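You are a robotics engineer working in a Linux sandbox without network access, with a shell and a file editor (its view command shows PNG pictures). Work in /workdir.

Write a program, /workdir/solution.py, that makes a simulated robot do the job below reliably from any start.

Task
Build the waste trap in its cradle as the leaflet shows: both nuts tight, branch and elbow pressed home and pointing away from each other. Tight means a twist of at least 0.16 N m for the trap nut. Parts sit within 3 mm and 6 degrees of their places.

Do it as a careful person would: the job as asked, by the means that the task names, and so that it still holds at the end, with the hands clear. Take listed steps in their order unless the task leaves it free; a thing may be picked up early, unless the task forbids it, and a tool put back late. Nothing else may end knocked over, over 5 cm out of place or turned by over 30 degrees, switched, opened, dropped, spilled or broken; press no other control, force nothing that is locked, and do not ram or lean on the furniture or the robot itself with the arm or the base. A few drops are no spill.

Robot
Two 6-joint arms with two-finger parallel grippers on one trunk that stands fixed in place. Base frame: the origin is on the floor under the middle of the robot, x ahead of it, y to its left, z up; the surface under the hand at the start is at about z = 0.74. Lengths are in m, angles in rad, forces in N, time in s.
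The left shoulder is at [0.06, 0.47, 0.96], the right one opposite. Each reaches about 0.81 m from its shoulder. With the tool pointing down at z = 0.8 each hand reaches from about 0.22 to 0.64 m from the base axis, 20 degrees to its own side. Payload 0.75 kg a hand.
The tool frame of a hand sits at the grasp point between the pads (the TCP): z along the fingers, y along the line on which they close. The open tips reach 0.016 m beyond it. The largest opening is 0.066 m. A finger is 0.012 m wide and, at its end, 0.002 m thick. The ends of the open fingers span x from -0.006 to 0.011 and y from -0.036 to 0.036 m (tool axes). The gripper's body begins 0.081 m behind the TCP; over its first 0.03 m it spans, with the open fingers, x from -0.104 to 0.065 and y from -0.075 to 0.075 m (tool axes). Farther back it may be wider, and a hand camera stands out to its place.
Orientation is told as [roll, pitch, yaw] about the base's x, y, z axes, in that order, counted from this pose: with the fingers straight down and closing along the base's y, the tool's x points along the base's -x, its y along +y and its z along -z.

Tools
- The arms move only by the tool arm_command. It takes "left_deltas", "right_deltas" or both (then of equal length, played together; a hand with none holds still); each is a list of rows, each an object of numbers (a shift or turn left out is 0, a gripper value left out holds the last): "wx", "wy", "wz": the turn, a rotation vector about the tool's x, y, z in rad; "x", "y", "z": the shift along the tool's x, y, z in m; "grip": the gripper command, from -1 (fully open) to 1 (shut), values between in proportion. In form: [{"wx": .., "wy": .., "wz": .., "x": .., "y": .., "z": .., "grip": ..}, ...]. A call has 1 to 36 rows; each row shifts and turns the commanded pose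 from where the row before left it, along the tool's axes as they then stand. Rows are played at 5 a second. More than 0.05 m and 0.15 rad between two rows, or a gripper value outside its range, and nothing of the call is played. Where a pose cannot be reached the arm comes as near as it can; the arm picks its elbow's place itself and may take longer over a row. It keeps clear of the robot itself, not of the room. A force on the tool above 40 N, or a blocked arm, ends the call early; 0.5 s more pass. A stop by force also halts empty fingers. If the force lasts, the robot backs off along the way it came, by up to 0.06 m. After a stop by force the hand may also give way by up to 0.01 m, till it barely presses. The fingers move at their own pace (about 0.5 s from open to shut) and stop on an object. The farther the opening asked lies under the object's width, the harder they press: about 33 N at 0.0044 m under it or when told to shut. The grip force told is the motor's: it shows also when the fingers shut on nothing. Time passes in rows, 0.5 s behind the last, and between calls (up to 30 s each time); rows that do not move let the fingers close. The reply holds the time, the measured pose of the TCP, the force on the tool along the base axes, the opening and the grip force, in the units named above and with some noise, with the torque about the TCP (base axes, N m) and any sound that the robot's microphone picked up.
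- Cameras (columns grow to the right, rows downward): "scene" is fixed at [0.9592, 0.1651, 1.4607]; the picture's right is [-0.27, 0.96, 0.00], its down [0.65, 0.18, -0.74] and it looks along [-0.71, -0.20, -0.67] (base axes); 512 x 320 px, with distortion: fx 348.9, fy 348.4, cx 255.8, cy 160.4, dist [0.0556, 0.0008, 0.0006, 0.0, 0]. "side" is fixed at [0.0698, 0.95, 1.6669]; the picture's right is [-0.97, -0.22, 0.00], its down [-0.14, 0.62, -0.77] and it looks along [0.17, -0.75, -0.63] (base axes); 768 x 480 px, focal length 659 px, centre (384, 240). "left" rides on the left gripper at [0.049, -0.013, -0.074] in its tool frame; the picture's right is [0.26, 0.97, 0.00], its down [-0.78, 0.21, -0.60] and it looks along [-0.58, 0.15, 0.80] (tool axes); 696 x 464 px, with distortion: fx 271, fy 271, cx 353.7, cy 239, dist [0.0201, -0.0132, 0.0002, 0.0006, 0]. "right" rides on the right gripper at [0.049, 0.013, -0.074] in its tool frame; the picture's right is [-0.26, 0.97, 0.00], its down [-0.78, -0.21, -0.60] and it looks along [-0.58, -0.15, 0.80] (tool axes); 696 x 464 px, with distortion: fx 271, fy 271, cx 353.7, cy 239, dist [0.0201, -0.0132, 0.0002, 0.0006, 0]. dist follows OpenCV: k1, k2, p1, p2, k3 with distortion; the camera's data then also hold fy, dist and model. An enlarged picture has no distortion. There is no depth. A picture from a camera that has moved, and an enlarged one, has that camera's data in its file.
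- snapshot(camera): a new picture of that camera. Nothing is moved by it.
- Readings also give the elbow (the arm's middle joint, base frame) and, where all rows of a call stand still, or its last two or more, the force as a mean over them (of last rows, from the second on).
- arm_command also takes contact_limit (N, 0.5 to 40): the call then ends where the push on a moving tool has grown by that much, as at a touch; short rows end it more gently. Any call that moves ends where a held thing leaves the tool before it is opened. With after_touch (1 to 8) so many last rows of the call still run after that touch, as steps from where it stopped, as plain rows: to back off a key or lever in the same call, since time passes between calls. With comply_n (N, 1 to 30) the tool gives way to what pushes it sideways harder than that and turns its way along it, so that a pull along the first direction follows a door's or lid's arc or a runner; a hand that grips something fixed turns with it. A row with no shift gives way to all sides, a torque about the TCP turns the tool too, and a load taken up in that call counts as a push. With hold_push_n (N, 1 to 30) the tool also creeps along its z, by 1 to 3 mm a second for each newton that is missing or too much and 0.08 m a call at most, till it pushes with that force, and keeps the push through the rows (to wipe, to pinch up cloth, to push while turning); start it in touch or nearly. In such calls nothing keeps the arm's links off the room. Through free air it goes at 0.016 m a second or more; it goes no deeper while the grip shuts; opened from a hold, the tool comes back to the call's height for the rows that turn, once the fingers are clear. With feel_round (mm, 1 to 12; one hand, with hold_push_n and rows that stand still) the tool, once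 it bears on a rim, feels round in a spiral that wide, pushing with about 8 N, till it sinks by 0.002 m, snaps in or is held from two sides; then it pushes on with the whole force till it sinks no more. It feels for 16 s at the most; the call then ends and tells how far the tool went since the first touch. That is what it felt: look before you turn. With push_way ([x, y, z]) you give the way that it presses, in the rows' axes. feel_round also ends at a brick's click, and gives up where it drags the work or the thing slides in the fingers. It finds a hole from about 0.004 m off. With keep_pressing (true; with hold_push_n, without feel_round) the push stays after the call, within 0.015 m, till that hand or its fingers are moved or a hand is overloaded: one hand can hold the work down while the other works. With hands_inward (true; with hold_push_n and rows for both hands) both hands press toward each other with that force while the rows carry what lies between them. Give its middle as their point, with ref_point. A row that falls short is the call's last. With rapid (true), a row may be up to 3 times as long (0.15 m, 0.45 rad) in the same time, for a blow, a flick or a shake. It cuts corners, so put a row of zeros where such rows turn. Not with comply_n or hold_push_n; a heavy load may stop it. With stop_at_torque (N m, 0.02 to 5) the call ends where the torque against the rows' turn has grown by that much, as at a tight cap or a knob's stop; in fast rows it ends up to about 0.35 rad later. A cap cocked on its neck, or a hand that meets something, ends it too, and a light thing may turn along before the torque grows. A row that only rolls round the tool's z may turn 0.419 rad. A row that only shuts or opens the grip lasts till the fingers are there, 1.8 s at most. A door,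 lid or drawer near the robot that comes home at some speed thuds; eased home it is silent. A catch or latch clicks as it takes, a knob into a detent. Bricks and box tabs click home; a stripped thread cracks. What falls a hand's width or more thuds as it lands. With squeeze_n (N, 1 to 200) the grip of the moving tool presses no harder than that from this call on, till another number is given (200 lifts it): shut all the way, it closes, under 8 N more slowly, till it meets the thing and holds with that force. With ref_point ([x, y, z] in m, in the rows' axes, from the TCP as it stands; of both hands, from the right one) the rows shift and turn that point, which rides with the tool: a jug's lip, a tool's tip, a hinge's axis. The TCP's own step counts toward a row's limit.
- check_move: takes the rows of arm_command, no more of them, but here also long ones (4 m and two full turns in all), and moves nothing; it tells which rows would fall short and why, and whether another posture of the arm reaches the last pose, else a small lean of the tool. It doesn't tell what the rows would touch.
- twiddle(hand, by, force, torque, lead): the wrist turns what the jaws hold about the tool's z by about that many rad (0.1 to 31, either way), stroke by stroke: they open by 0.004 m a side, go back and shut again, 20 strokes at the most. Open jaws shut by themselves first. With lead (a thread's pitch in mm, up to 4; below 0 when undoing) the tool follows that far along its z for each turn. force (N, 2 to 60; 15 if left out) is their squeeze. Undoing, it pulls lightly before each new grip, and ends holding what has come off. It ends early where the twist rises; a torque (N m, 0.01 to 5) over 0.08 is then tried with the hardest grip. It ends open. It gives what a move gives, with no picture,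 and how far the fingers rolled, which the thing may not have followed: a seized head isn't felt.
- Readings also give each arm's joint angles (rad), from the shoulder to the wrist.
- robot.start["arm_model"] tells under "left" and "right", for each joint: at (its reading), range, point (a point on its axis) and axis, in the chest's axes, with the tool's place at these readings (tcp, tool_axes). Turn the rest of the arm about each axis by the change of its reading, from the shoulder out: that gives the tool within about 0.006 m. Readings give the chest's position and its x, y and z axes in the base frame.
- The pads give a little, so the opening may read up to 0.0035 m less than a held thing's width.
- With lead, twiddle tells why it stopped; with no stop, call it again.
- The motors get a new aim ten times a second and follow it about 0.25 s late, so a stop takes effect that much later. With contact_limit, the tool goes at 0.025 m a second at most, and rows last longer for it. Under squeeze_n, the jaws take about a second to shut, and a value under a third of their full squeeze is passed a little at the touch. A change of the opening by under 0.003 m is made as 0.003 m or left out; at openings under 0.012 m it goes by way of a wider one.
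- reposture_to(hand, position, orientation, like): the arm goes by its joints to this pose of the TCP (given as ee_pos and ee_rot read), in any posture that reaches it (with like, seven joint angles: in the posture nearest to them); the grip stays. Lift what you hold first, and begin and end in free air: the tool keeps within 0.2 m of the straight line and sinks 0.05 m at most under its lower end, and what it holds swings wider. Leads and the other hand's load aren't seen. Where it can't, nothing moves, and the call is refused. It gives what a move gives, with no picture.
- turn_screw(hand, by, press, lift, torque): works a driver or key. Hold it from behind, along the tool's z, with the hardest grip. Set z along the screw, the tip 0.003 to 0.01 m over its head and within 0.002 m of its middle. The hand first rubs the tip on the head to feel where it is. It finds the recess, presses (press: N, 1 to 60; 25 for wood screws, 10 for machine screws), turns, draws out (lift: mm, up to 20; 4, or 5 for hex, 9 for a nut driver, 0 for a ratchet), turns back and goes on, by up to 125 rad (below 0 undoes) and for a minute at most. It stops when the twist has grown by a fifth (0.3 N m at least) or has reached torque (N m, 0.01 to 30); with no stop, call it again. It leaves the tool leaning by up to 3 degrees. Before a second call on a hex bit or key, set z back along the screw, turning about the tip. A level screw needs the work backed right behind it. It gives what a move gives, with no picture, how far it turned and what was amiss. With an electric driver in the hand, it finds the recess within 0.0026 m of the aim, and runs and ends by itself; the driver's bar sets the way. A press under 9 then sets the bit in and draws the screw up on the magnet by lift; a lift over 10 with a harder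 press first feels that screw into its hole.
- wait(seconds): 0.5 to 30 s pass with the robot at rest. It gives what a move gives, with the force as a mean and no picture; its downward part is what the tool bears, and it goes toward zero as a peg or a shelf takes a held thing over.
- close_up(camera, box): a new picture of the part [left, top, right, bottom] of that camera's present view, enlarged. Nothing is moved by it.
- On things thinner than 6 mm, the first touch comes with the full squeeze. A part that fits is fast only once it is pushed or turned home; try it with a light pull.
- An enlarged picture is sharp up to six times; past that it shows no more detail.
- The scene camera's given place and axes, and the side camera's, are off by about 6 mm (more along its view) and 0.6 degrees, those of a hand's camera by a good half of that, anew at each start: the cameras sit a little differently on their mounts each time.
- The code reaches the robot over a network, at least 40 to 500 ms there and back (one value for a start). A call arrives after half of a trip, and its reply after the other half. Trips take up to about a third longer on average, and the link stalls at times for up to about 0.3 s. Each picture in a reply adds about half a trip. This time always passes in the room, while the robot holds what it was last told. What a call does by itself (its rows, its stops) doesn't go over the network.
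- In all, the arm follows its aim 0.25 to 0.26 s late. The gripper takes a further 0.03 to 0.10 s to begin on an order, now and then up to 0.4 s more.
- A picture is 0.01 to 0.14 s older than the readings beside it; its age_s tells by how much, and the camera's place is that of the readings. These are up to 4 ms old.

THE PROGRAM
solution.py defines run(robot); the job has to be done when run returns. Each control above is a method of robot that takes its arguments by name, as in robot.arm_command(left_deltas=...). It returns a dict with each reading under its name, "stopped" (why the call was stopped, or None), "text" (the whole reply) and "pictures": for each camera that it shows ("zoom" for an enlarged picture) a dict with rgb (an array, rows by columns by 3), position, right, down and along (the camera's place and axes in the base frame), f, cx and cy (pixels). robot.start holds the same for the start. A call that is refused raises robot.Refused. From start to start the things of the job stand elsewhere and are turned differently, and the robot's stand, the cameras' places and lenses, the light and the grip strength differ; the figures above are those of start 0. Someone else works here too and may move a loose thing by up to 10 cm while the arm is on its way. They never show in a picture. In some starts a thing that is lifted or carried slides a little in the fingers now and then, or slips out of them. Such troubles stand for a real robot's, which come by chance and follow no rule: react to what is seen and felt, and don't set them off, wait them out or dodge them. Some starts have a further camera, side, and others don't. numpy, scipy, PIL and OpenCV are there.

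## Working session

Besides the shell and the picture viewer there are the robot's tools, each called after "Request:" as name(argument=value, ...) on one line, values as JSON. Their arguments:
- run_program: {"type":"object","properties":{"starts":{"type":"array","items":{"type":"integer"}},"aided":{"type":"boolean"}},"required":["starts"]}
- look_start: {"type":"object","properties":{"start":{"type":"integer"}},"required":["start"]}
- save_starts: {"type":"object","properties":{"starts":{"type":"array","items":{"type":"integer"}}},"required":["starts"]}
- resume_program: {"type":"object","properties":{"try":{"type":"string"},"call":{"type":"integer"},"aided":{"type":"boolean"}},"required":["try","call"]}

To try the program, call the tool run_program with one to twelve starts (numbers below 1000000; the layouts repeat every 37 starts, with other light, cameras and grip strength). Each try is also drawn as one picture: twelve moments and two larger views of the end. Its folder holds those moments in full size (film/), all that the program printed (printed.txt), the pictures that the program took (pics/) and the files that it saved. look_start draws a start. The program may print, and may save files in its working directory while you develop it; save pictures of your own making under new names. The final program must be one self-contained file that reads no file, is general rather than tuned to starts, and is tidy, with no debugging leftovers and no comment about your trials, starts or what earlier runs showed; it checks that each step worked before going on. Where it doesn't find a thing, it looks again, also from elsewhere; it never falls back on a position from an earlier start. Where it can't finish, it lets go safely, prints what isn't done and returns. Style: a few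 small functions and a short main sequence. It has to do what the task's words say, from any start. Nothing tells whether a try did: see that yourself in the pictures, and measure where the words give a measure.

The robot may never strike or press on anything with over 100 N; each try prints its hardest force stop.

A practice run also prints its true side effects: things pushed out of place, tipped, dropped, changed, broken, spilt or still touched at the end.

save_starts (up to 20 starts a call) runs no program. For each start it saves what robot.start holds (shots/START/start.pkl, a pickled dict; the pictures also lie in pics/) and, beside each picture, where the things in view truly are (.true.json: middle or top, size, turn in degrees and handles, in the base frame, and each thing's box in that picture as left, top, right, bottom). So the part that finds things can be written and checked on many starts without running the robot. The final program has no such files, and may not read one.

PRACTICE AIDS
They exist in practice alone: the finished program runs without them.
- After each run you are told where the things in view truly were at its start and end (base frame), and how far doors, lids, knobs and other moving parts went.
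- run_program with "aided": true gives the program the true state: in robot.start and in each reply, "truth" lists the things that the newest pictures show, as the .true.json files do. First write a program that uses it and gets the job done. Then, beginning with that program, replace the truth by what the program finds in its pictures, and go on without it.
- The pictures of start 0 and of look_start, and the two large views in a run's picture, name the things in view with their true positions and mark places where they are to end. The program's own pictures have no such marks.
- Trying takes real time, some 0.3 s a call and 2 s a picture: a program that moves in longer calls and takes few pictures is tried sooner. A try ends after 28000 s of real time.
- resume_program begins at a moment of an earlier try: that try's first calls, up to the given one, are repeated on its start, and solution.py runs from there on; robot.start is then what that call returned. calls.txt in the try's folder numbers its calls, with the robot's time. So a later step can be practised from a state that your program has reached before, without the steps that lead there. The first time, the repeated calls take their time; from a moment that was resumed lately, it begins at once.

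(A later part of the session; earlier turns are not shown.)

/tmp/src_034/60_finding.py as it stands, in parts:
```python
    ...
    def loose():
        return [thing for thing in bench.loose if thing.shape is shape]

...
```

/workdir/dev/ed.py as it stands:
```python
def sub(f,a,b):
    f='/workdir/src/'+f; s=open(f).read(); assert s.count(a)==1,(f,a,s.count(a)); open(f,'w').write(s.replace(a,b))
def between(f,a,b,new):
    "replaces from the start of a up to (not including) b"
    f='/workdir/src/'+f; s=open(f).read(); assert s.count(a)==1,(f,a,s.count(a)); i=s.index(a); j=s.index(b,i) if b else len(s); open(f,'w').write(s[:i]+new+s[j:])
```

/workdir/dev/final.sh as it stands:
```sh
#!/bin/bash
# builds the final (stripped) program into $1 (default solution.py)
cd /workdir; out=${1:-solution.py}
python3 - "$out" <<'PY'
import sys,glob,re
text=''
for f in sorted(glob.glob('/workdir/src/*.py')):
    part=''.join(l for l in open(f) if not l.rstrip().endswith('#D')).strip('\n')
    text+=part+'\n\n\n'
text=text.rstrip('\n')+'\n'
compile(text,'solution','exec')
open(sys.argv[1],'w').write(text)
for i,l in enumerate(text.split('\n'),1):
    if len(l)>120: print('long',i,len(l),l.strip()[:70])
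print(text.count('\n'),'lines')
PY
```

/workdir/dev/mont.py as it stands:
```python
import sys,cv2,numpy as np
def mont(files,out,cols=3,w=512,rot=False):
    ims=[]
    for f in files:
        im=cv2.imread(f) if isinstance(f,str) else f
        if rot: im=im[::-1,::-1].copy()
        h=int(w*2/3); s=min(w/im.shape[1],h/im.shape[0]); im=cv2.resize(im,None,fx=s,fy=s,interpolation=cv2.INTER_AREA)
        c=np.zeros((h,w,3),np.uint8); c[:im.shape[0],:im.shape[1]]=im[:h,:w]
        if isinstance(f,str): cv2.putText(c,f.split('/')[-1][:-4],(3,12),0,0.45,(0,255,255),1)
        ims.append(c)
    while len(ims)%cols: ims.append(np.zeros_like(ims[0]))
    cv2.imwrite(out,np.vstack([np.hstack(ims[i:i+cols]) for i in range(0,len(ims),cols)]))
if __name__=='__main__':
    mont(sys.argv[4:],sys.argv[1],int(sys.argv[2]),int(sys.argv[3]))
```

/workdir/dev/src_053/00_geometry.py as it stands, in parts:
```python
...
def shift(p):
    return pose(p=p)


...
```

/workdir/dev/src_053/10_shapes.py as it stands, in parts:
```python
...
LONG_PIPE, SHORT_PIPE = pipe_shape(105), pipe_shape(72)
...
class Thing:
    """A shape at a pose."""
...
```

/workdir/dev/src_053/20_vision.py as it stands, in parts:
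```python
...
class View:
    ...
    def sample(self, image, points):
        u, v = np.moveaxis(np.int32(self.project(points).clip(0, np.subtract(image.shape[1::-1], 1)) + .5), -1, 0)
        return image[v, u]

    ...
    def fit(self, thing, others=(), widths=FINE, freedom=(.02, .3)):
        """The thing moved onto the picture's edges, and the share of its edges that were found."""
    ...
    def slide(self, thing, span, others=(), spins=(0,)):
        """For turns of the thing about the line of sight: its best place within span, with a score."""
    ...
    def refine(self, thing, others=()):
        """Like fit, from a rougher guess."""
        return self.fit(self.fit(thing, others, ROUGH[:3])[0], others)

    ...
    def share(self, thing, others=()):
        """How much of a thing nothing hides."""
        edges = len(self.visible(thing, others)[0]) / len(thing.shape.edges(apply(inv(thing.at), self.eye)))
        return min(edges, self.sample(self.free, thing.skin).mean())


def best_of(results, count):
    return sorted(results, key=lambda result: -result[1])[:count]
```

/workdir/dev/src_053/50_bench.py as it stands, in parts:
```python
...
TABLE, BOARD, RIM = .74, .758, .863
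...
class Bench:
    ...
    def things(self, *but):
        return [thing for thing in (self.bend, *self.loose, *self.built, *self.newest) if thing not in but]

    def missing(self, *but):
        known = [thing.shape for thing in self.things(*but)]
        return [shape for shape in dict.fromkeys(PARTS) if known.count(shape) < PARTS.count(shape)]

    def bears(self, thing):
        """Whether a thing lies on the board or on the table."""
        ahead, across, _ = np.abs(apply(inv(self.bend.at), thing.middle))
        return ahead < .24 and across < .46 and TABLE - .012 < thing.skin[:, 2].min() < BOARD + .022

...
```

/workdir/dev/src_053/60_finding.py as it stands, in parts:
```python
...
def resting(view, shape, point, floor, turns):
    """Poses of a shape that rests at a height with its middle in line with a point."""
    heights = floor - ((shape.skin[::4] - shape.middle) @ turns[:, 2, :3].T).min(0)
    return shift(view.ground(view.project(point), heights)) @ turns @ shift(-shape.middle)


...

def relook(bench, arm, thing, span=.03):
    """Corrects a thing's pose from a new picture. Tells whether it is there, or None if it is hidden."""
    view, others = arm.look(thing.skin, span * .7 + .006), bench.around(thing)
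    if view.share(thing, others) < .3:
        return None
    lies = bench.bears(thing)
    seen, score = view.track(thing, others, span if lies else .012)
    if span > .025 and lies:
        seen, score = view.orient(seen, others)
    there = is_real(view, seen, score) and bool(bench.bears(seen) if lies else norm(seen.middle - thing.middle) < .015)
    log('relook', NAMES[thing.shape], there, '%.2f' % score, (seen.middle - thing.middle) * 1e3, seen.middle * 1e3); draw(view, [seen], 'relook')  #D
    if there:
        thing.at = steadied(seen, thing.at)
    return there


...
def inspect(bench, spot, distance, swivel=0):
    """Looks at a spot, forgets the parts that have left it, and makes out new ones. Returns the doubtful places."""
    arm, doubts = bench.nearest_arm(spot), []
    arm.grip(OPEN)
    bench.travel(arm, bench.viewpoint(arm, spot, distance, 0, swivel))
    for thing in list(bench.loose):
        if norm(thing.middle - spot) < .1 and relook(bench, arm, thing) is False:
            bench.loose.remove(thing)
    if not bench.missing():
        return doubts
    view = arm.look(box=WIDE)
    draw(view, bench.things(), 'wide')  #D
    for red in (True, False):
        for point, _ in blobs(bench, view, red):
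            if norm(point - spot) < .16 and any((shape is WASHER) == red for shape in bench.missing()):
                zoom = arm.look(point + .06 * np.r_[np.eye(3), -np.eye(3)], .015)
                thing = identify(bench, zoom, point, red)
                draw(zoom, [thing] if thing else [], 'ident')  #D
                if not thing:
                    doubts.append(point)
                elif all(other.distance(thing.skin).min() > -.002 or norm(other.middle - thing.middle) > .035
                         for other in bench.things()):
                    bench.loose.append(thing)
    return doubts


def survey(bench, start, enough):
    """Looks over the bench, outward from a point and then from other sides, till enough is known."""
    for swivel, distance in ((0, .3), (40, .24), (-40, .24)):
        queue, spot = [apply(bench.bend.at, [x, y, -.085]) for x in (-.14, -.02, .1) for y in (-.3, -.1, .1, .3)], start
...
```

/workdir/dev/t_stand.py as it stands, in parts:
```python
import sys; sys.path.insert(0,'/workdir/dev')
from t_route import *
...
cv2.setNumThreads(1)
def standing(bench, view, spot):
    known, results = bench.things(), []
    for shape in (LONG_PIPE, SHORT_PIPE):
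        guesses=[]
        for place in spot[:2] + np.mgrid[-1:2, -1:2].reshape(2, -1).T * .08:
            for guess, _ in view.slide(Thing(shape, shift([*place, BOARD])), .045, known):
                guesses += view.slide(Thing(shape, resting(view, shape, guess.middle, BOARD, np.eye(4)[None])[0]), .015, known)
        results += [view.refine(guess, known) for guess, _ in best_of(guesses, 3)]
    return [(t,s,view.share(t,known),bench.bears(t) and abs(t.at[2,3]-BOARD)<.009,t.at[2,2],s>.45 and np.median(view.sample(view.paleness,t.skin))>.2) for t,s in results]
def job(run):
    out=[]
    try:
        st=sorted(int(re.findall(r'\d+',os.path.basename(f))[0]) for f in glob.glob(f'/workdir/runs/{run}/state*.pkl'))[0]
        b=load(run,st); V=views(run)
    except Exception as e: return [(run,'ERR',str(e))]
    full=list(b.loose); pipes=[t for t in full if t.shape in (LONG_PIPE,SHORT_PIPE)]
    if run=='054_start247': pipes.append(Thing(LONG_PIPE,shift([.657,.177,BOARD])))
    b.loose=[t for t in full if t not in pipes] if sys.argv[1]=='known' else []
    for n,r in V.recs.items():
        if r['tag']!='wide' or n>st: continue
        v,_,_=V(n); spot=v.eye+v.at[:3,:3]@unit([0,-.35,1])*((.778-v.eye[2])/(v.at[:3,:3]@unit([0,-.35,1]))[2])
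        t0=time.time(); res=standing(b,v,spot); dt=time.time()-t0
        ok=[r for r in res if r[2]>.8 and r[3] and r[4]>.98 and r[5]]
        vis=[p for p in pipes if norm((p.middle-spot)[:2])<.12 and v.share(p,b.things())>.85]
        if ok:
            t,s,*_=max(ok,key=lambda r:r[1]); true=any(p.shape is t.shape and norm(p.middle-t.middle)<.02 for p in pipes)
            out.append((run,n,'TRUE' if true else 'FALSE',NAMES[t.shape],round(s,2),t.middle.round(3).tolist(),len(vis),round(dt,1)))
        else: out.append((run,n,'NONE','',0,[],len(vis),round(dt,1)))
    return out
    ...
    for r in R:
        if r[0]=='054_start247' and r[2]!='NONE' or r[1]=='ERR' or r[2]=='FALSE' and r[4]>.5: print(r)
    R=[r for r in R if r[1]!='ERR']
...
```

View /tmp/m.png

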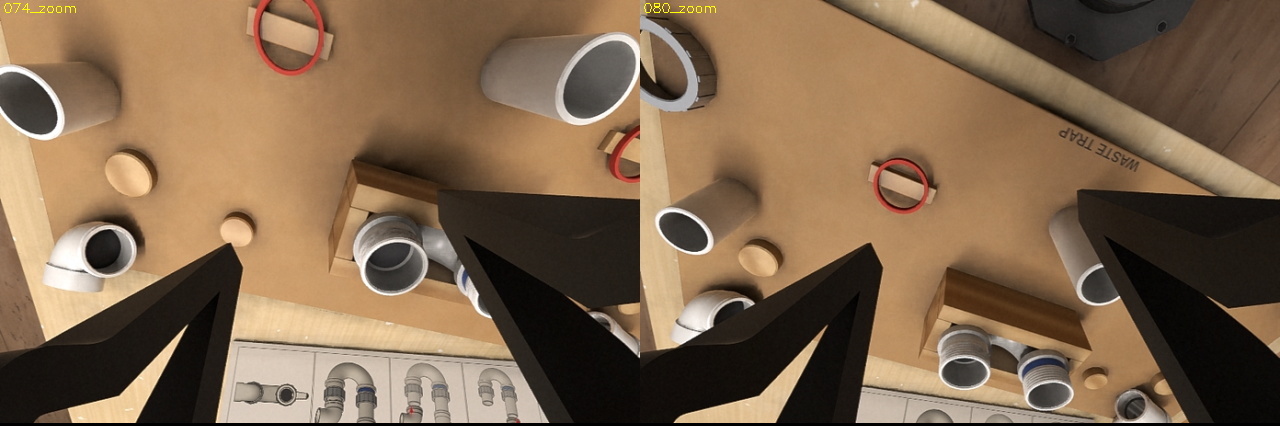

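```bash
cd /workdir; cat > /tmp/e.py <<'E'
import sys; sys.path.insert(0,'/workdir/dev')
from ed import sub
sub('60_finding.py','''def relook(bench, arm, thing, span=.03):''','''def standing_pipe(bench, view, spot):
    """A missing pipe that stands near a spot, or None. It is sought by its edges, as its sides may look tinted."""
    known, results = bench.things(), []
    for shape in [shape for shape in bench.missing() if shape in (LONG_PIPE, SHORT_PIPE)]:
        guesses = []
        for place in spot[:2] + .08 * np.mgrid[-1:2, -1:2].reshape(2, -1).T:
            for guess, _ in view.slide(Thing(shape, shift([*place, BOARD])), .045, known):
                upright = resting(view, shape, guess.middle, BOARD, np.eye(4)[None])[0]
                guesses += view.slide(Thing(shape, upright), .015, known)
        results += [view.refine(guess, known) for guess, _ in best_of(guesses, 3)]
    for pipe, score in best_of(results, 3):
        stands = bench.bears(pipe) and abs(pipe.at[2, 3] - BOARD) < .009 and pipe.at[2, 2] > .98
        grey = np.median(view.sample(view.paleness, pipe.skin)) > .2 and view.sample(view.red, pipe.skin).mean() < .05
        if score > .63 and stands and grey and view.share(pipe, known) > .8:
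            return pipe
    return None


def relook(bench, arm, thing, span=.03):''')
sub('60_finding.py','''                    bench.loose.append(thing)
    return doubts
''','''                    bench.loose.append(thing)
    pipe = standing_pipe(bench, view, spot) if swivel else None
    if pipe and relook(bench, arm, pipe):
        log('STANDING', NAMES[pipe.shape], pipe.middle)  #D
        bench.loose.append(pipe)
    return doubts
''')
sub('60_finding.py','''    """Looks at a spot, forgets the parts that have left it, and makes out new ones. Returns the doubtful places."""''',
'''    """Looks at a spot, forgets the parts that have left it, and makes out new ones. Returns the doubtful places.
    A look from the side is a second search, and also goes by edges alone."""''')
E
python3 /tmp/e.py; python3 - <<'E'
s=open('/workdir/dev/t_stand.py').read()
a=s.index('def standing'); b=s.index('def job')
s=s[:a]+s[b:]
s=s.replace("res=standing(b,v,spot)","res=standing_pipe(b,v,spot)").replace("ok=[r for r in res if r[2]>.8 and r[3] and r[4]>.98 and r[5]]","ok=[(res,v.fit(res,b.things())[1])] if res else []")
s=s.replace("r[2]=='FALSE' and r[4]>.5","r[2]=='FALSE'")
open('/workdir/dev/t_stand2.py','w').write(s)
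E
OMP_NUM_THREADS=1 timeout 575 python3 dev/t_stand2.py unknown
```

```text
('054_start247', 50, 'TRUE', 'long', np.float64(0.71), [0.66, 0.175, 0.809], 1, 2.5)
('054_start247', 91, 'TRUE', 'short', np.float64(0.8), [0.401, -0.23, 0.797], 1, 2.3)
('054_start247', 104, 'TRUE', 'long', np.float64(0.71), [0.659, 0.177, 0.81], 0, 1.4)
('054_start247', 107, 'TRUE', 'long', np.float64(0.69), [0.658, 0.176, 0.811], 1, 2.1)
('054_start247', 145, 'TRUE', 'short', np.float64(0.8), [0.401, -0.23, 0.796], 1, 2.2)
('054_start247', 150, 'TRUE', 'short', np.float64(0.78), [0.4, -0.229, 0.797], 1, 2.2)
('054_start247', 164, 'TRUE', 'long', np.float64(0.73), [0.658, 0.175, 0.81], 1, 1.6)
('054_start247', 204, 'TRUE', 'short', np.float64(0.79), [0.402, -0.228, 0.795], 1, 1.9)
views 579 true [0.65 0.69 0.76 0.79] 126 missed 13 time 1.83713298791019
```

```bash
cd /workdir; dev/final.sh; python3 dev/lint.py solution.py; wc -l solution.py; python3 -c "import solution" && echo ok; diff dev/final_053.py solution.py; cp -r src dev/src_055; cp solution.py dev/final_055.py
```

```text
1756 lines
unused top ['run']
long function lower 30
1756 solution.py
ok
928a929,946
> def standing_pipe(bench, view, spot):
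>     """A missing pipe that stands near a spot, or None. It is sought by its edges, as its sides may look tinted."""
>     known, results = bench.things(), []
>     for shape in [shape for shape in bench.missing() if shape in (LONG_PIPE, SHORT_PIPE)]:
>         guesses = []
>         for place in spot[:2] + .08 * np.mgrid[-1:2, -1:2].reshape(2, -1).T:
>             for guess, _ in view.slide(Thing(shape, shift([*place, BOARD])), .045, known):
>                 upright = resting(view, shape, guess.middle, BOARD, np.eye(4)[None])[0]
>                 guesses += view.slide(Thing(shape, upright), .015, known)
>         results += [view.refine(guess, known) for guess, _ in best_of(guesses, 3)]
>     for pipe, score in best_of(results, 3):
>         stands = bench.bears(pipe) and abs(pipe.at[2, 3] - BOARD) < .009 and pipe.at[2, 2] > .98
>         grey = np.median(view.sample(view.paleness, pipe.skin)) > .2 and view.sample(view.red, pipe.skin).mean() < .05
>         if score > .63 and stands and grey and view.share(pipe, known) > .8:
>             return pipe
>     return None
> 
> 
982c1000,1001
<     """Looks at a spot, forgets the parts that have left it, and makes out new ones. Returns the doubtful places."""
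---
>     """Looks at a spot, forgets the parts that have left it, and makes out new ones. Returns the doubtful places.
>     A look from the side is a second search, and also goes by edges alone."""
1001a1021,1023
>     pipe = standing_pipe(bench, view, spot) if swivel else None
>     if pipe and relook(bench, arm, pipe):
>         bench.loose.append(pipe)
```

Request:
run_program(starts=[247,286,287,288,289,290,291,292,293,294,295,296], aided=false)

```text
start 247: the program ran to its end; ended at 1595 s after 876 calls; force stops 0; side effects: none; picture: runs/055_start247/film.png
truly, at the start (base frame, m): long pipe middle [0.653, 0.174, 0.81], turned 147.0 degrees; sealing washer middle [0.44, 0.2, 0.771], turned -90.0 degrees; short pipe middle [0.395, -0.231, 0.794], turned 40.0 degrees; sealing washer middle [0.44, -0.1, 0.771], turned -90.0 degrees; trap nut middle [0.431, 0.334, 0.769], turned 165.0 degrees; appliance branch middle [0.525, 0.367, 0.777], turned -53.0 degrees; trap nut middle [0.42, 0.04, 0.769], turned 179.0 degrees; outlet elbow middle [0.528, -0.233, 0.781], turned 101.0 degrees; trap bend middle [0.55, 0.05, 0.811], turned -90.0 degrees; waste trap board middle [0.51, 0.05, 0.782], turned -90.0 degrees
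truly, at the end (base frame, m): long pipe middle [0.549, 0.095, 0.885], turned -179.0 degrees; sealing washer middle [0.55, 0.095, 0.866], turned -22.0 degrees; short pipe middle [0.551, 0.006, 0.869], turned 154.0 degrees; sealing washer middle [0.55, 0.006, 0.866], turned 52.0 degrees; trap nut middle [0.55, 0.006, 0.863], turned -118.0 degrees; appliance branch middle [0.55, 0.112, 0.95], turned -90.0 degrees; trap nut middle [0.55, 0.096, 0.863], turned 120.0 degrees; outlet elbow middle [0.55, -0.004, 0.92], turned -89.0 degrees

start 286: the program ran to its end; ended at 1117 s after 683 calls; force stops 0; side effects: none; picture: runs/055_start286/film.png
truly, at the start (base frame, m): long pipe middle [0.333, 0.433, 0.81], turned 58.0 degrees; sealing washer middle [0.34, 0.25, 0.771], turned -90.0 degrees; short pipe middle [0.28, -0.106, 0.794], turned 3.0 degrees; sealing washer middle [0.34, -0.05, 0.771], turned -90.0 degrees; trap nut middle [0.428, 0.25, 0.769], turned -79.0 degrees; appliance branch middle [0.434, 0.402, 0.777], turned 142.0 degrees; trap nut middle [0.336, 0.055, 0.769], turned 125.0 degrees; outlet elbow middle [0.397, -0.106, 0.782], turned -21.0 degrees; trap bend middle [0.45, 0.1, 0.811], turned -90.0 degrees; waste trap board middle [0.41, 0.1, 0.782], turned -90.0 degrees; leaflet middle [0.706, 0.148, 0.873], turned -92.0 degrees
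truly, at the end (base frame, m): long pipe middle [0.449, 0.145, 0.885], turned 68.0 degrees; sealing washer middle [0.449, 0.145, 0.866], turned -99.0 degrees; short pipe middle [0.45, 0.056, 0.869], turned 34.0 degrees; sealing washer middle [0.45, 0.056, 0.866], turned -78.0 degrees; trap nut middle [0.449, 0.145, 0.863], turned -86.0 degrees; appliance branch middle [0.449, 0.162, 0.95], turned -88.0 degrees; trap nut middle [0.45, 0.055, 0.863], turned 176.0 degrees; outlet elbow middle [0.45, 0.046, 0.92], turned -94.0 degrees

start 287: the program ran to its end; ended at 1368 s after 840 calls; force stops 0; side effects: none; picture: runs/055_start287/film.png
truly, at the start (base frame, m): long pipe middle [0.6, -0.067, 0.81], turned -5.0 degrees; sealing washer middle [0.39, 0.1, 0.771], turned -90.0 degrees; short pipe middle [0.348, 0.031, 0.794], turned 154.0 degrees; sealing washer middle [0.39, -0.2, 0.771], turned -90.0 degrees; trap nut middle [0.464, 0.096, 0.769], turned -162.0 degrees; appliance branch middle [0.485, 0.28, 0.777], turned 45.0 degrees; trap nut middle [0.385, -0.087, 0.769], turned 54.0 degrees; outlet elbow middle [0.364, -0.416, 0.775], turned -58.0 degrees; trap bend middle [0.5, -0.05, 0.811], turned -90.0 degrees; waste trap board middle [0.46, -0.05, 0.782], turned -90.0 degrees
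truly, at the end (base frame, m): long pipe middle [0.499, -0.004, 0.885], turned -43.0 degrees; sealing washer middle [0.5, -0.005, 0.866], turned -43.0 degrees; short pipe middle [0.5, -0.094, 0.869], turned 130.0 degrees; sealing washer middle [0.501, -0.094, 0.866], turned 149.0 degrees; trap nut middle [0.5, -0.004, 0.863], turned 141.0 degrees; appliance branch middle [0.5, 0.012, 0.95], turned -89.0 degrees; trap nut middle [0.5, -0.094, 0.863], turned -12.0 degrees; outlet elbow middle [0.5, -0.104, 0.92], turned -88.0 degrees

start 288: the program ran to its end; ended at 1184 s after 666 calls; force stops 0; side effects: none; picture: runs/055_start288/film.png
truly, at the start (base frame, m): long pipe middle [0.368, 0.185, 0.81], turned 96.0 degrees; sealing washer middle [0.29, 0.1, 0.771], turned -90.0 degrees; short pipe middle [0.356, 0.064, 0.794], turned -38.0 degrees; sealing washer middle [0.29, -0.2, 0.771], turned -90.0 degrees; trap nut middle [0.29, 0.254, 0.769], turned 139.0 degrees; appliance branch middle [0.227, 0.003, 0.777], turned -32.0 degrees; trap nut middle [0.262, -0.391, 0.769], turned 81.0 degrees; outlet elbow middle [0.348, -0.272, 0.782], turned -110.0 degrees; trap bend middle [0.4, -0.05, 0.811], turned -90.0 degrees; waste trap board middle [0.36, -0.05, 0.782], turned -90.0 degrees; leaflet middle [0.665, -0.068, 0.873], turned -84.0 degrees
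truly, at the end (base frame, m): long pipe middle [0.4, -0.005, 0.885], turned 62.0 degrees; sealing washer middle [0.4, -0.005, 0.866], turned -45.0 degrees; short pipe middle [0.401, -0.095, 0.869], turned 41.0 degrees; sealing washer middle [0.401, -0.095, 0.866], turned -82.0 degrees; trap nut middle [0.401, -0.005, 0.863], turned -11.0 degrees; appliance branch middle [0.401, 0.011, 0.95], turned -90.0 degrees; trap nut middle [0.401, -0.095, 0.863], turned -6.0 degrees; outlet elbow middle [0.401, -0.105, 0.92], turned -91.0 degrees

start 289: the program ran to its end; ended at 1207 s after 674 calls; force stops 0; side effects: none; picture: runs/055_start289/film.png
truly, at the start (base frame, m): long pipe middle [0.329, 0.03, 0.81], turned -4.0 degrees; sealing washer middle [0.29, 0.2, 0.771], turned -90.0 degrees; short pipe middle [0.473, 0.158, 0.794], turned -53.0 degrees; sealing washer middle [0.29, -0.1, 0.771], turned -90.0 degrees; trap nut middle [0.396, 0.211, 0.769], turned 165.0 degrees; appliance branch middle [0.241, 0.357, 0.777], turned 91.0 degrees; trap nut middle [0.514, -0.248, 0.769], turned -80.0 degrees; outlet elbow middle [0.345, -0.181, 0.782], turned -44.0 degrees; trap bend middle [0.4, 0.05, 0.811], turned -90.0 degrees; waste trap board middle [0.36, 0.05, 0.782], turned -90.0 degrees
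truly, at the end (base frame, m): long pipe middle [0.4, 0.096, 0.885], turned -1.0 degrees; sealing washer middle [0.401, 0.095, 0.866], turned -91.0 degrees; short pipe middle [0.4, 0.005, 0.869], turned 45.0 degrees; sealing washer middle [0.401, 0.005, 0.866], turned -90.0 degrees; trap nut middle [0.4, 0.096, 0.863], turned -16.0 degrees; appliance branch middle [0.401, 0.112, 0.95], turned -91.0 degrees; trap nut middle [0.4, 0.006, 0.863], turned -113.0 degrees; outlet elbow middle [0.4, -0.004, 0.92], turned -91.0 degrees

start 290: the program ran to its end; ended at 1268 s after 809 calls; force stops 0; side effects: none; picture: runs/055_start290/film.png
truly, at the start (base frame, m): long pipe middle [0.463, 0.313, 0.81], turned 159.0 degrees; sealing washer middle [0.34, 0.25, 0.771], turned -90.0 degrees; short pipe middle [0.283, 0.183, 0.794], turned 172.0 degrees; sealing washer middle [0.34, -0.05, 0.771], turned -90.0 degrees; trap nut middle [0.258, 0.114, 0.769], turned -83.0 degrees; appliance branch middle [0.543, 0.13, 0.777], turned -11.0 degrees; trap nut middle [0.375, -0.264, 0.764], turned -55.0 degrees; outlet elbow middle [0.47, -0.21, 0.781], turned 177.0 degrees; trap bend middle [0.45, 0.1, 0.811], turned -90.0 degrees; waste trap board middle [0.41, 0.1, 0.782], turned -90.0 degrees
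truly, at the end (base frame, m): long pipe middle [0.45, 0.145, 0.885], turned 155.0 degrees; sealing washer middle [0.45, 0.145, 0.866], turned -23.0 degrees; short pipe middle [0.45, 0.055, 0.869], turned 144.0 degrees; sealing washer middle [0.45, 0.055, 0.866], turned -74.0 degrees; trap nut middle [0.45, 0.145, 0.863], turned 77.0 degrees; appliance branch middle [0.451, 0.162, 0.95], turned -91.0 degrees; trap nut middle [0.45, 0.055, 0.863], turned 174.0 degrees; outlet elbow middle [0.449, 0.045, 0.92], turned -92.0 degrees

start 291: the program ran to its end; ended at 1637 s after 754 calls; force stops 0; side effects: none; picture: runs/055_start291/film.png
truly, at the start (base frame, m): long pipe middle [0.265, -0.017, 0.81], turned -101.0 degrees; sealing washer middle [0.29, 0.1, 0.771], turned -90.0 degrees; short pipe middle [0.453, -0.377, 0.794], turned 42.0 degrees; sealing washer middle [0.29, -0.2, 0.771], turned -90.0 degrees; trap nut middle [0.329, 0.271, 0.769], turned -167.0 degrees; appliance branch middle [0.45, 0.301, 0.775], turned 125.0 degrees; trap nut middle [0.482, -0.097, 0.769], turned -18.0 degrees; outlet elbow middle [0.478, -0.019, 0.781], turned -10.0 degrees; trap bend middle [0.4, -0.05, 0.811], turned -90.0 degrees; waste trap board middle [0.36, -0.05, 0.782], turned -90.0 degrees; leaflet middle [0.662, -0.074, 0.873], turned -92.0 degrees
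truly, at the end (base frame, m): long pipe middle [0.399, -0.005, 0.885], turned -135.0 degrees; sealing washer middle [0.4, -0.005, 0.866], turned 112.0 degrees; short pipe middle [0.4, -0.095, 0.869], turned 136.0 degrees; sealing washer middle [0.4, -0.095, 0.866], turned -157.0 degrees; trap nut middle [0.4, -0.095, 0.863], turned -89.0 degrees; appliance branch middle [0.4, 0.011, 0.95], turned -92.0 degrees; trap nut middle [0.4, -0.005, 0.863], turned -155.0 degrees; outlet elbow middle [0.4, -0.105, 0.92], turned -90.0 degrees

start 292: the program ran to its end; ended at 1409 s after 754 calls; force stops 0; side effects: none; picture: runs/055_start292/film.png
truly, at the start (base frame, m): long pipe middle [0.408, -0.055, 0.81], turned 99.0 degrees; sealing washer middle [0.39, 0.1, 0.771], turned -90.0 degrees; short pipe middle [0.324, -0.243, 0.794], turned 122.0 degrees; sealing washer middle [0.39, -0.2, 0.771], turned -90.0 degrees; trap nut middle [0.317, 0.199, 0.769], turned -133.0 degrees; appliance branch middle [0.493, 0.247, 0.777], turned 174.0 degrees; trap nut middle [0.441, -0.325, 0.769], turned -35.0 degrees; outlet elbow middle [0.603, -0.149, 0.782], turned 50.0 degrees; trap bend middle [0.5, -0.05, 0.811], turned -90.0 degrees; waste trap board middle [0.46, -0.05, 0.782], turned -90.0 degrees
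truly, at the end (base frame, m): long pipe middle [0.5, -0.005, 0.885], turned 147.0 degrees; sealing washer middle [0.5, -0.005, 0.866], turned -34.0 degrees; short pipe middle [0.5, -0.095, 0.869], turned 156.0 degrees; sealing washer middle [0.5, -0.095, 0.866], turned 165.0 degrees; trap nut middle [0.5, -0.005, 0.863], turned 138.0 degrees; appliance branch middle [0.499, 0.012, 0.95], turned -89.0 degrees; trap nut middle [0.5, -0.095, 0.863], turned -76.0 degrees; outlet elbow middle [0.5, -0.105, 0.92], turned -90.0 degrees

start 293: the program ran to its end; ended at 1394 s after 672 calls; force stops 0; side effects: none; picture: runs/055_start293/film.png
truly, at the start (base frame, m): long pipe middle [0.308, 0.192, 0.81], turned 80.0 degrees; sealing washer middle [0.29, 0.3, 0.771], turned -90.0 degrees; short pipe middle [0.319, 0.127, 0.794], turned -32.0 degrees; sealing washer middle [0.29, 0.0, 0.771], turned -90.0 degrees; trap nut middle [0.503, 0.17, 0.769], turned -176.0 degrees; appliance branch middle [0.473, 0.53, 0.763], turned -41.0 degrees; trap nut middle [0.383, -0.019, 0.769], turned 81.0 degrees; outlet elbow middle [0.219, -0.239, 0.762], turned -90.0 degrees; trap bend middle [0.4, 0.15, 0.811], turned -90.0 degrees; waste trap board middle [0.36, 0.15, 0.782], turned -90.0 degrees; leaflet middle [0.663, 0.159, 0.873], turned -91.0 degrees
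truly, at the end (base frame, m): long pipe middle [0.4, 0.194, 0.885], turned 68.0 degrees; sealing washer middle [0.4, 0.194, 0.866], turned -81.0 degrees; short pipe middle [0.4, 0.104, 0.869], turned -26.0 degrees; sealing washer middle [0.399, 0.104, 0.866], turned -27.0 degrees; trap nut middle [0.4, 0.194, 0.863], turned 44.0 degrees; appliance branch middle [0.4, 0.211, 0.95], turned -90.0 degrees; trap nut middle [0.4, 0.104, 0.863], turned 169.0 degrees; outlet elbow middle [0.4, 0.094, 0.92], turned -89.0 degrees; trap bend middle [0.4, 0.149, 0.811], turned -90.0 degrees

start 294: the program ran to its end; ended at 1185 s after 718 calls; force stops 0; side effects: none; picture: runs/055_start294/film.png
truly, at the start (base frame, m): long pipe middle [0.36, 0.124, 0.81], turned -158.0 degrees; sealing washer middle [0.29, 0.15, 0.771], turned -90.0 degrees; short pipe middle [0.419, -0.31, 0.794], turned 72.0 degrees; sealing washer middle [0.29, -0.15, 0.771], turned -90.0 degrees; trap nut middle [0.242, -0.039, 0.769], turned -99.0 degrees; appliance branch middle [0.497, 0.317, 0.777], turned 159.0 degrees; trap nut middle [0.232, -0.303, 0.769], turned 177.0 degrees; outlet elbow middle [0.566, -0.272, 0.762], turned 1.0 degrees; trap bend middle [0.4, 0.0, 0.811], turned -90.0 degrees; waste trap board middle [0.36, 0.0, 0.782], turned -90.0 degrees; leaflet middle [0.657, 0.049, 0.873], turned -91.0 degrees
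truly, at the end (base frame, m): long pipe middle [0.4, 0.045, 0.885], turned -152.0 degrees; sealing washer middle [0.4, 0.045, 0.866], turned -92.0 degrees; short pipe middle [0.401, -0.044, 0.869], turned 165.0 degrees; sealing washer middle [0.401, -0.044, 0.866], turned -99.0 degrees; trap nut middle [0.4, 0.046, 0.863], turned -55.0 degrees; appliance branch middle [0.4, 0.062, 0.95], turned -89.0 degrees; trap nut middle [0.4, -0.044, 0.863], turned 71.0 degrees; outlet elbow middle [0.4, -0.054, 0.92], turned -90.0 degrees

start 295: the program ran to its end; ended at 1219 s after 782 calls; force stops 1, the hardest at 40 N; side effects: none; picture: runs/055_start295/film.png
truly, at the start (base frame, m): long pipe middle [0.47, 0.101, 0.81], turned 6.0 degrees; sealing washer middle [0.34, 0.05, 0.771], turned -90.0 degrees; short pipe middle [0.253, -0.297, 0.794], turned 79.0 degrees; sealing washer middle [0.34, -0.25, 0.771], turned -90.0 degrees; trap nut middle [0.288, 0.172, 0.769], turned -115.0 degrees; appliance branch middle [0.557, 0.155, 0.777], turned -87.0 degrees; trap nut middle [0.343, -0.148, 0.769], turned -3.0 degrees; outlet elbow middle [0.36, -0.487, 0.762], turned -11.0 degrees; trap bend middle [0.45, -0.1, 0.811], turned -90.0 degrees; waste trap board middle [0.41, -0.1, 0.782], turned -90.0 degrees; leaflet middle [0.729, -0.203, 0.873], turned -90.0 degrees
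truly, at the end (base frame, m): long pipe middle [0.451, -0.054, 0.885], turned 66.0 degrees; sealing washer middle [0.45, -0.054, 0.866], turned -37.0 degrees; short pipe middle [0.451, -0.144, 0.869], turned 71.0 degrees; sealing washer middle [0.451, -0.144, 0.866], turned -70.0 degrees; trap nut middle [0.451, -0.144, 0.863], turned -54.0 degrees; appliance branch middle [0.451, -0.038, 0.95], turned -92.0 degrees; trap nut middle [0.451, -0.054, 0.863], turned 100.0 degrees; outlet elbow middle [0.451, -0.154, 0.92], turned -87.0 degrees

start 296: the program ran to its end; ended at 1047 s after 585 calls; force stops 0; side effects: none; picture: runs/055_start296/film.png
truly, at the start (base frame, m): long pipe middle [0.421, 0.192, 0.81], turned -56.0 degrees; sealing washer middle [0.29, 0.15, 0.771], turned -90.0 degrees; short pipe middle [0.231, -0.214, 0.794], turned 109.0 degrees; sealing washer middle [0.29, -0.15, 0.771], turned -90.0 degrees; trap nut middle [0.261, 0.258, 0.769], turned 30.0 degrees; appliance branch middle [0.224, 0.03, 0.777], turned 43.0 degrees; trap nut middle [0.488, -0.234, 0.769], turned -174.0 degrees; outlet elbow middle [0.327, -0.232, 0.782], turned 158.0 degrees; trap bend middle [0.4, 0.0, 0.811], turned -90.0 degrees; waste trap board middle [0.36, 0.0, 0.782], turned -90.0 degrees; leaflet middle [0.686, -0.085, 0.873], turned -96.0 degrees
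truly, at the end (base frame, m): long pipe middle [0.4, 0.045, 0.885], turned 10.0 degrees; sealing washer middle [0.4, 0.045, 0.866], turned 20.0 degrees; short pipe middle [0.399, -0.045, 0.869], turned -18.0 degrees; sealing washer middle [0.4, -0.044, 0.866], turned -41.0 degrees; trap nut middle [0.4, 0.045, 0.863], turned -99.0 degrees; appliance branch middle [0.401, 0.062, 0.95], turned -91.0 degrees; trap nut middle [0.4, -0.045, 0.863], turned -174.0 degrees; outlet elbow middle [0.399, -0.055, 0.92], turned -92.0 degrees
```

```bash
cd /workdir; cmp solution.py dev/final_055.py && cmp solution.py runs/055_start296/solution.py && echo "solution.py is the file that ran"
for d in runs/055_start*; do echo "$d printed: [$(cat $d/printed.txt 2>/dev/null)]  thud/slip mentions: $(grep -ci 'thud\|left the\|slip' $d/calls.txt)"; done
head -5 runs/055_start295/calls.txt | cut -c1-200; grep -n -i "force\b.*stop\|stopped" runs/055_start295/calls.txt | head | cut -c1-220
grep -n "#D\|open(\|pickle\|truth\|log(" solution.py
python3 - <<'E'
import glob,cv2,numpy as np
tiles=[]
for d in sorted(glob.glob('/workdir/runs/055_start*')):
    im=cv2.imread(d+'/film.png')[600:1000,:640].copy()
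    cv2.putText(im,d[-3:],(8,28),0,.9,(255,255,255),2); tiles.append(im)
cv2.imwrite('/tmp/ends.png',np.vstack([np.hstack(tiles[i:i+3]) for i in range(0,12,3)]))
E
```

```text
solution.py is the file that ran
runs/055_start247 printed: []  thud/slip mentions: 0
runs/055_start286 printed: []  thud/slip mentions: 0
runs/055_start287 printed: []  thud/slip mentions: 0
runs/055_start288 printed: []  thud/slip mentions: 0
runs/055_start289 printed: []  thud/slip mentions: 0
runs/055_start290 printed: []  thud/slip mentions: 0
runs/055_start291 printed: []  thud/slip mentions: 0
runs/055_start292 printed: []  thud/slip mentions: 0
runs/055_start293 printed: []  thud/slip mentions: 0
runs/055_start294 printed: []  thud/slip mentions: 0
runs/055_start295 printed: []  thud/slip mentions: 0
runs/055_start296 printed: []  thud/slip mentions: 0
1 1.7 s reposture_to
2 3.2 s reposture_to
3 3.2 s close_up
4 4.3 s close_up
5 4.9 s close_up
243:    return np.log((b + 3) / (g + 3))
```

View /tmp/ends.png

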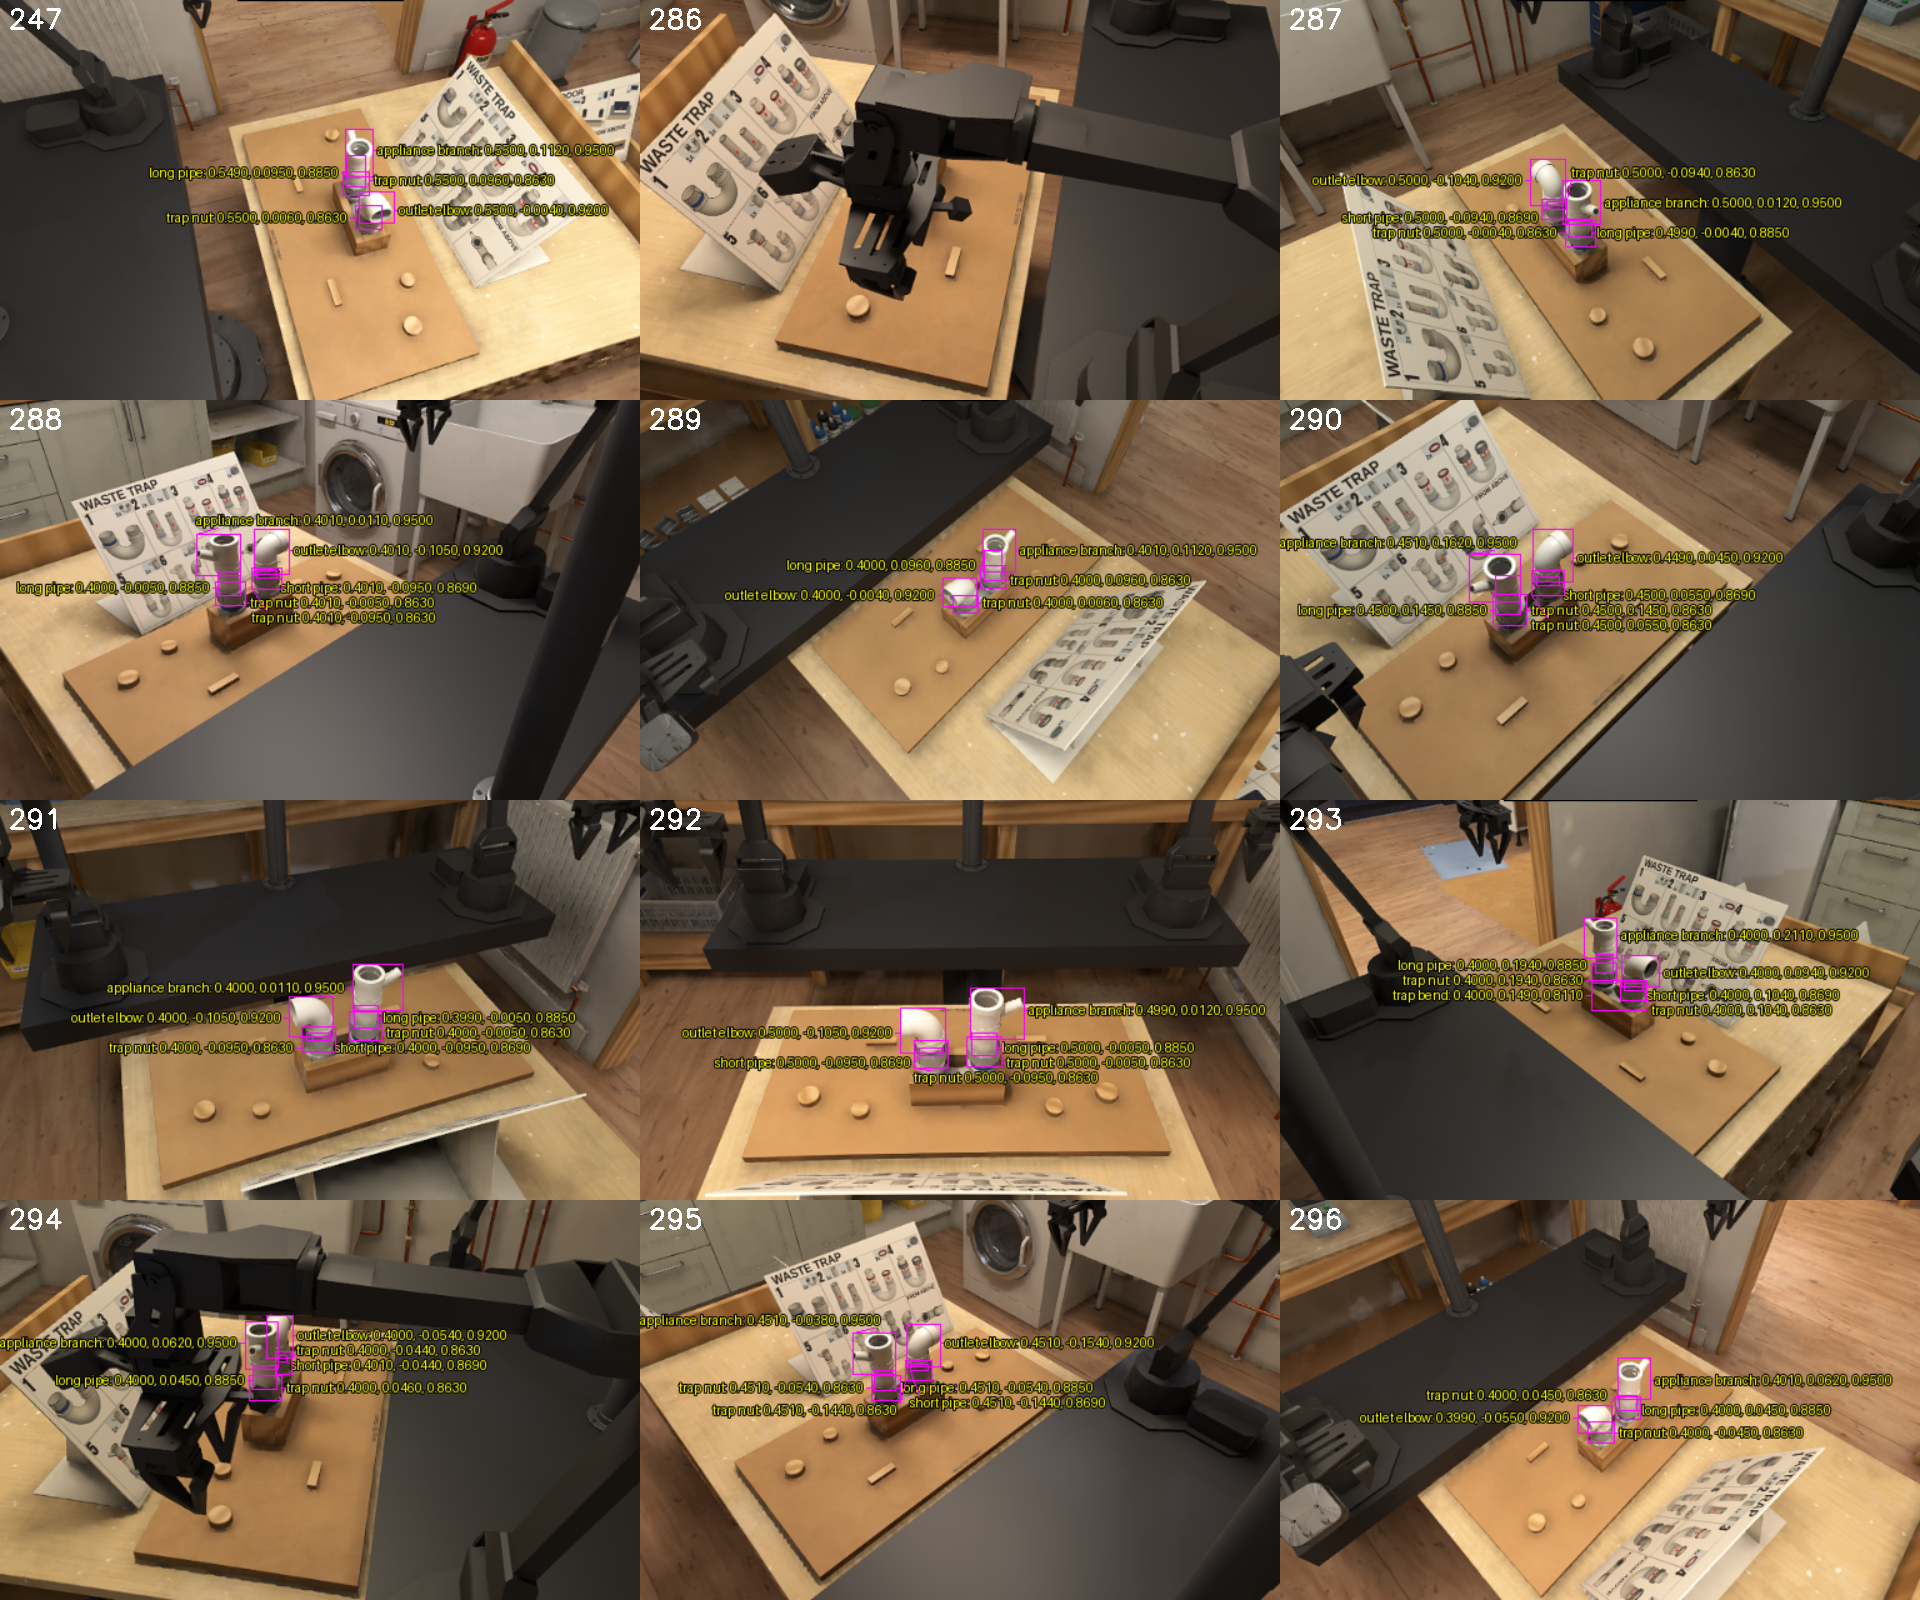

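View /workdir/runs/055_start295/film.png

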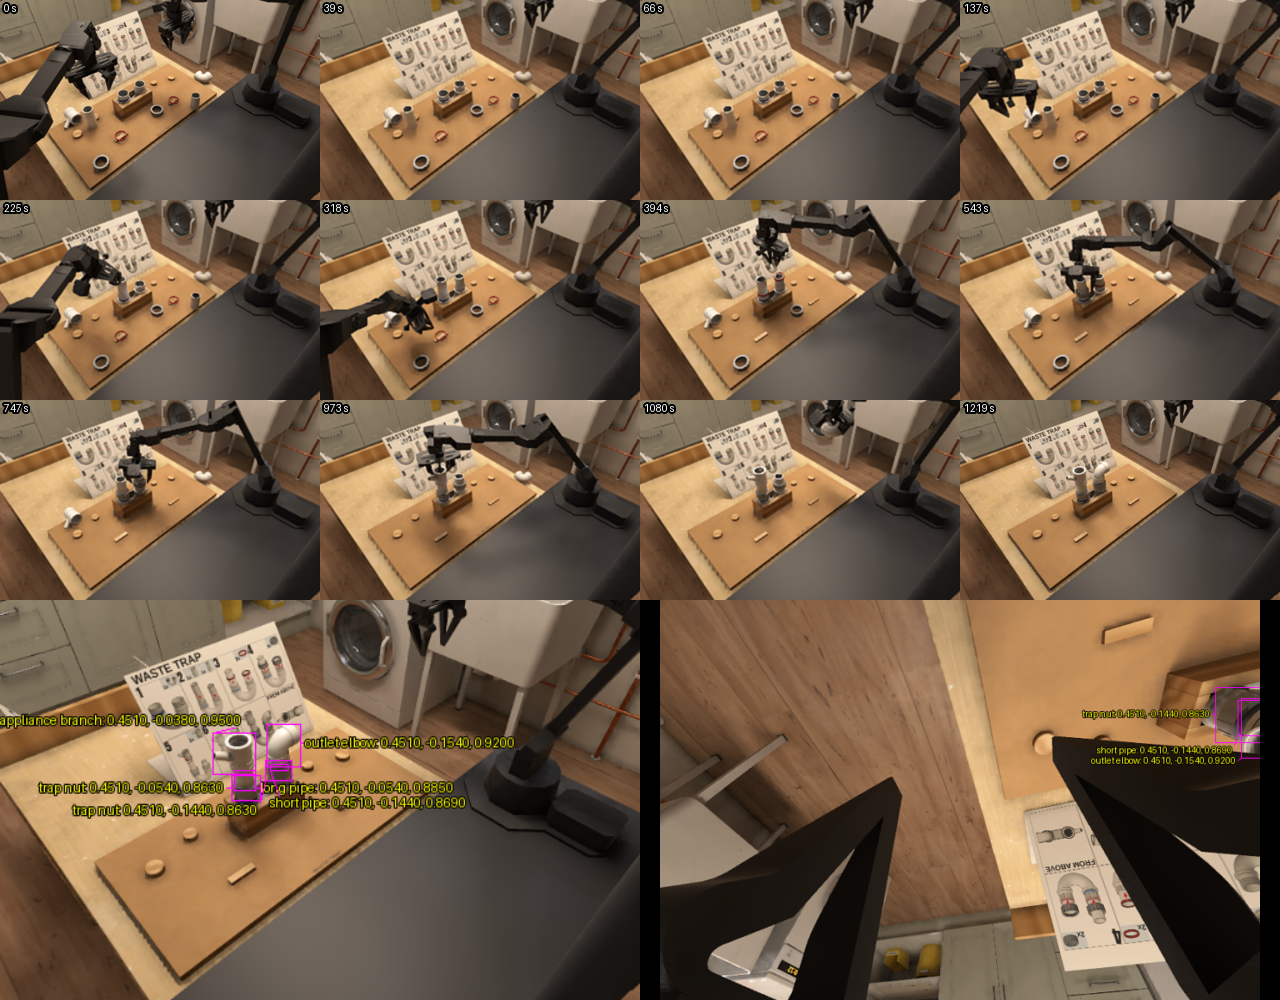

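```bash
cd /workdir; python3 dev/mont.py /tmp/m.png 2 640 $(ls runs/055_start286/pics/*_zoom.png | sort -V | tail -2)
```

```text
(no output)
```

View /tmp/m.png

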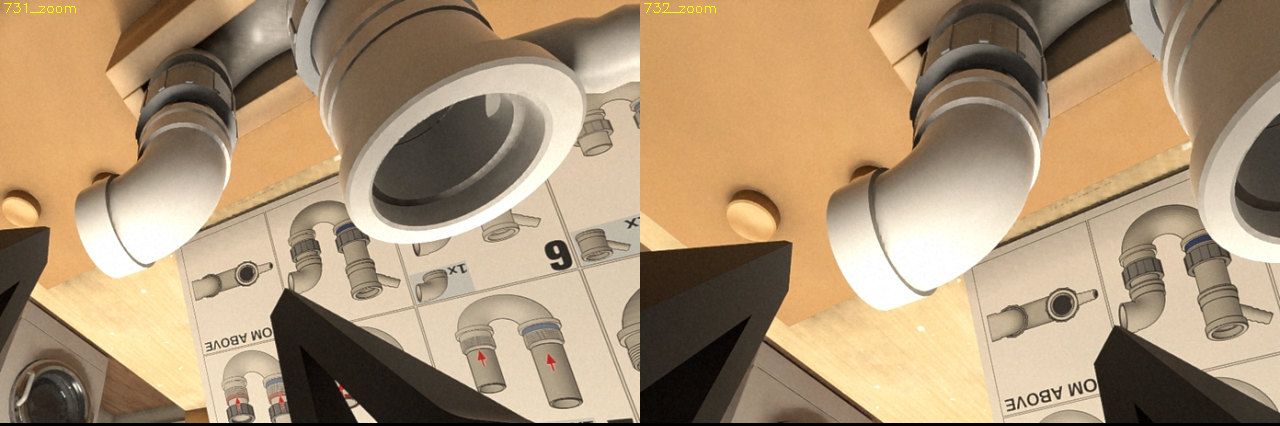

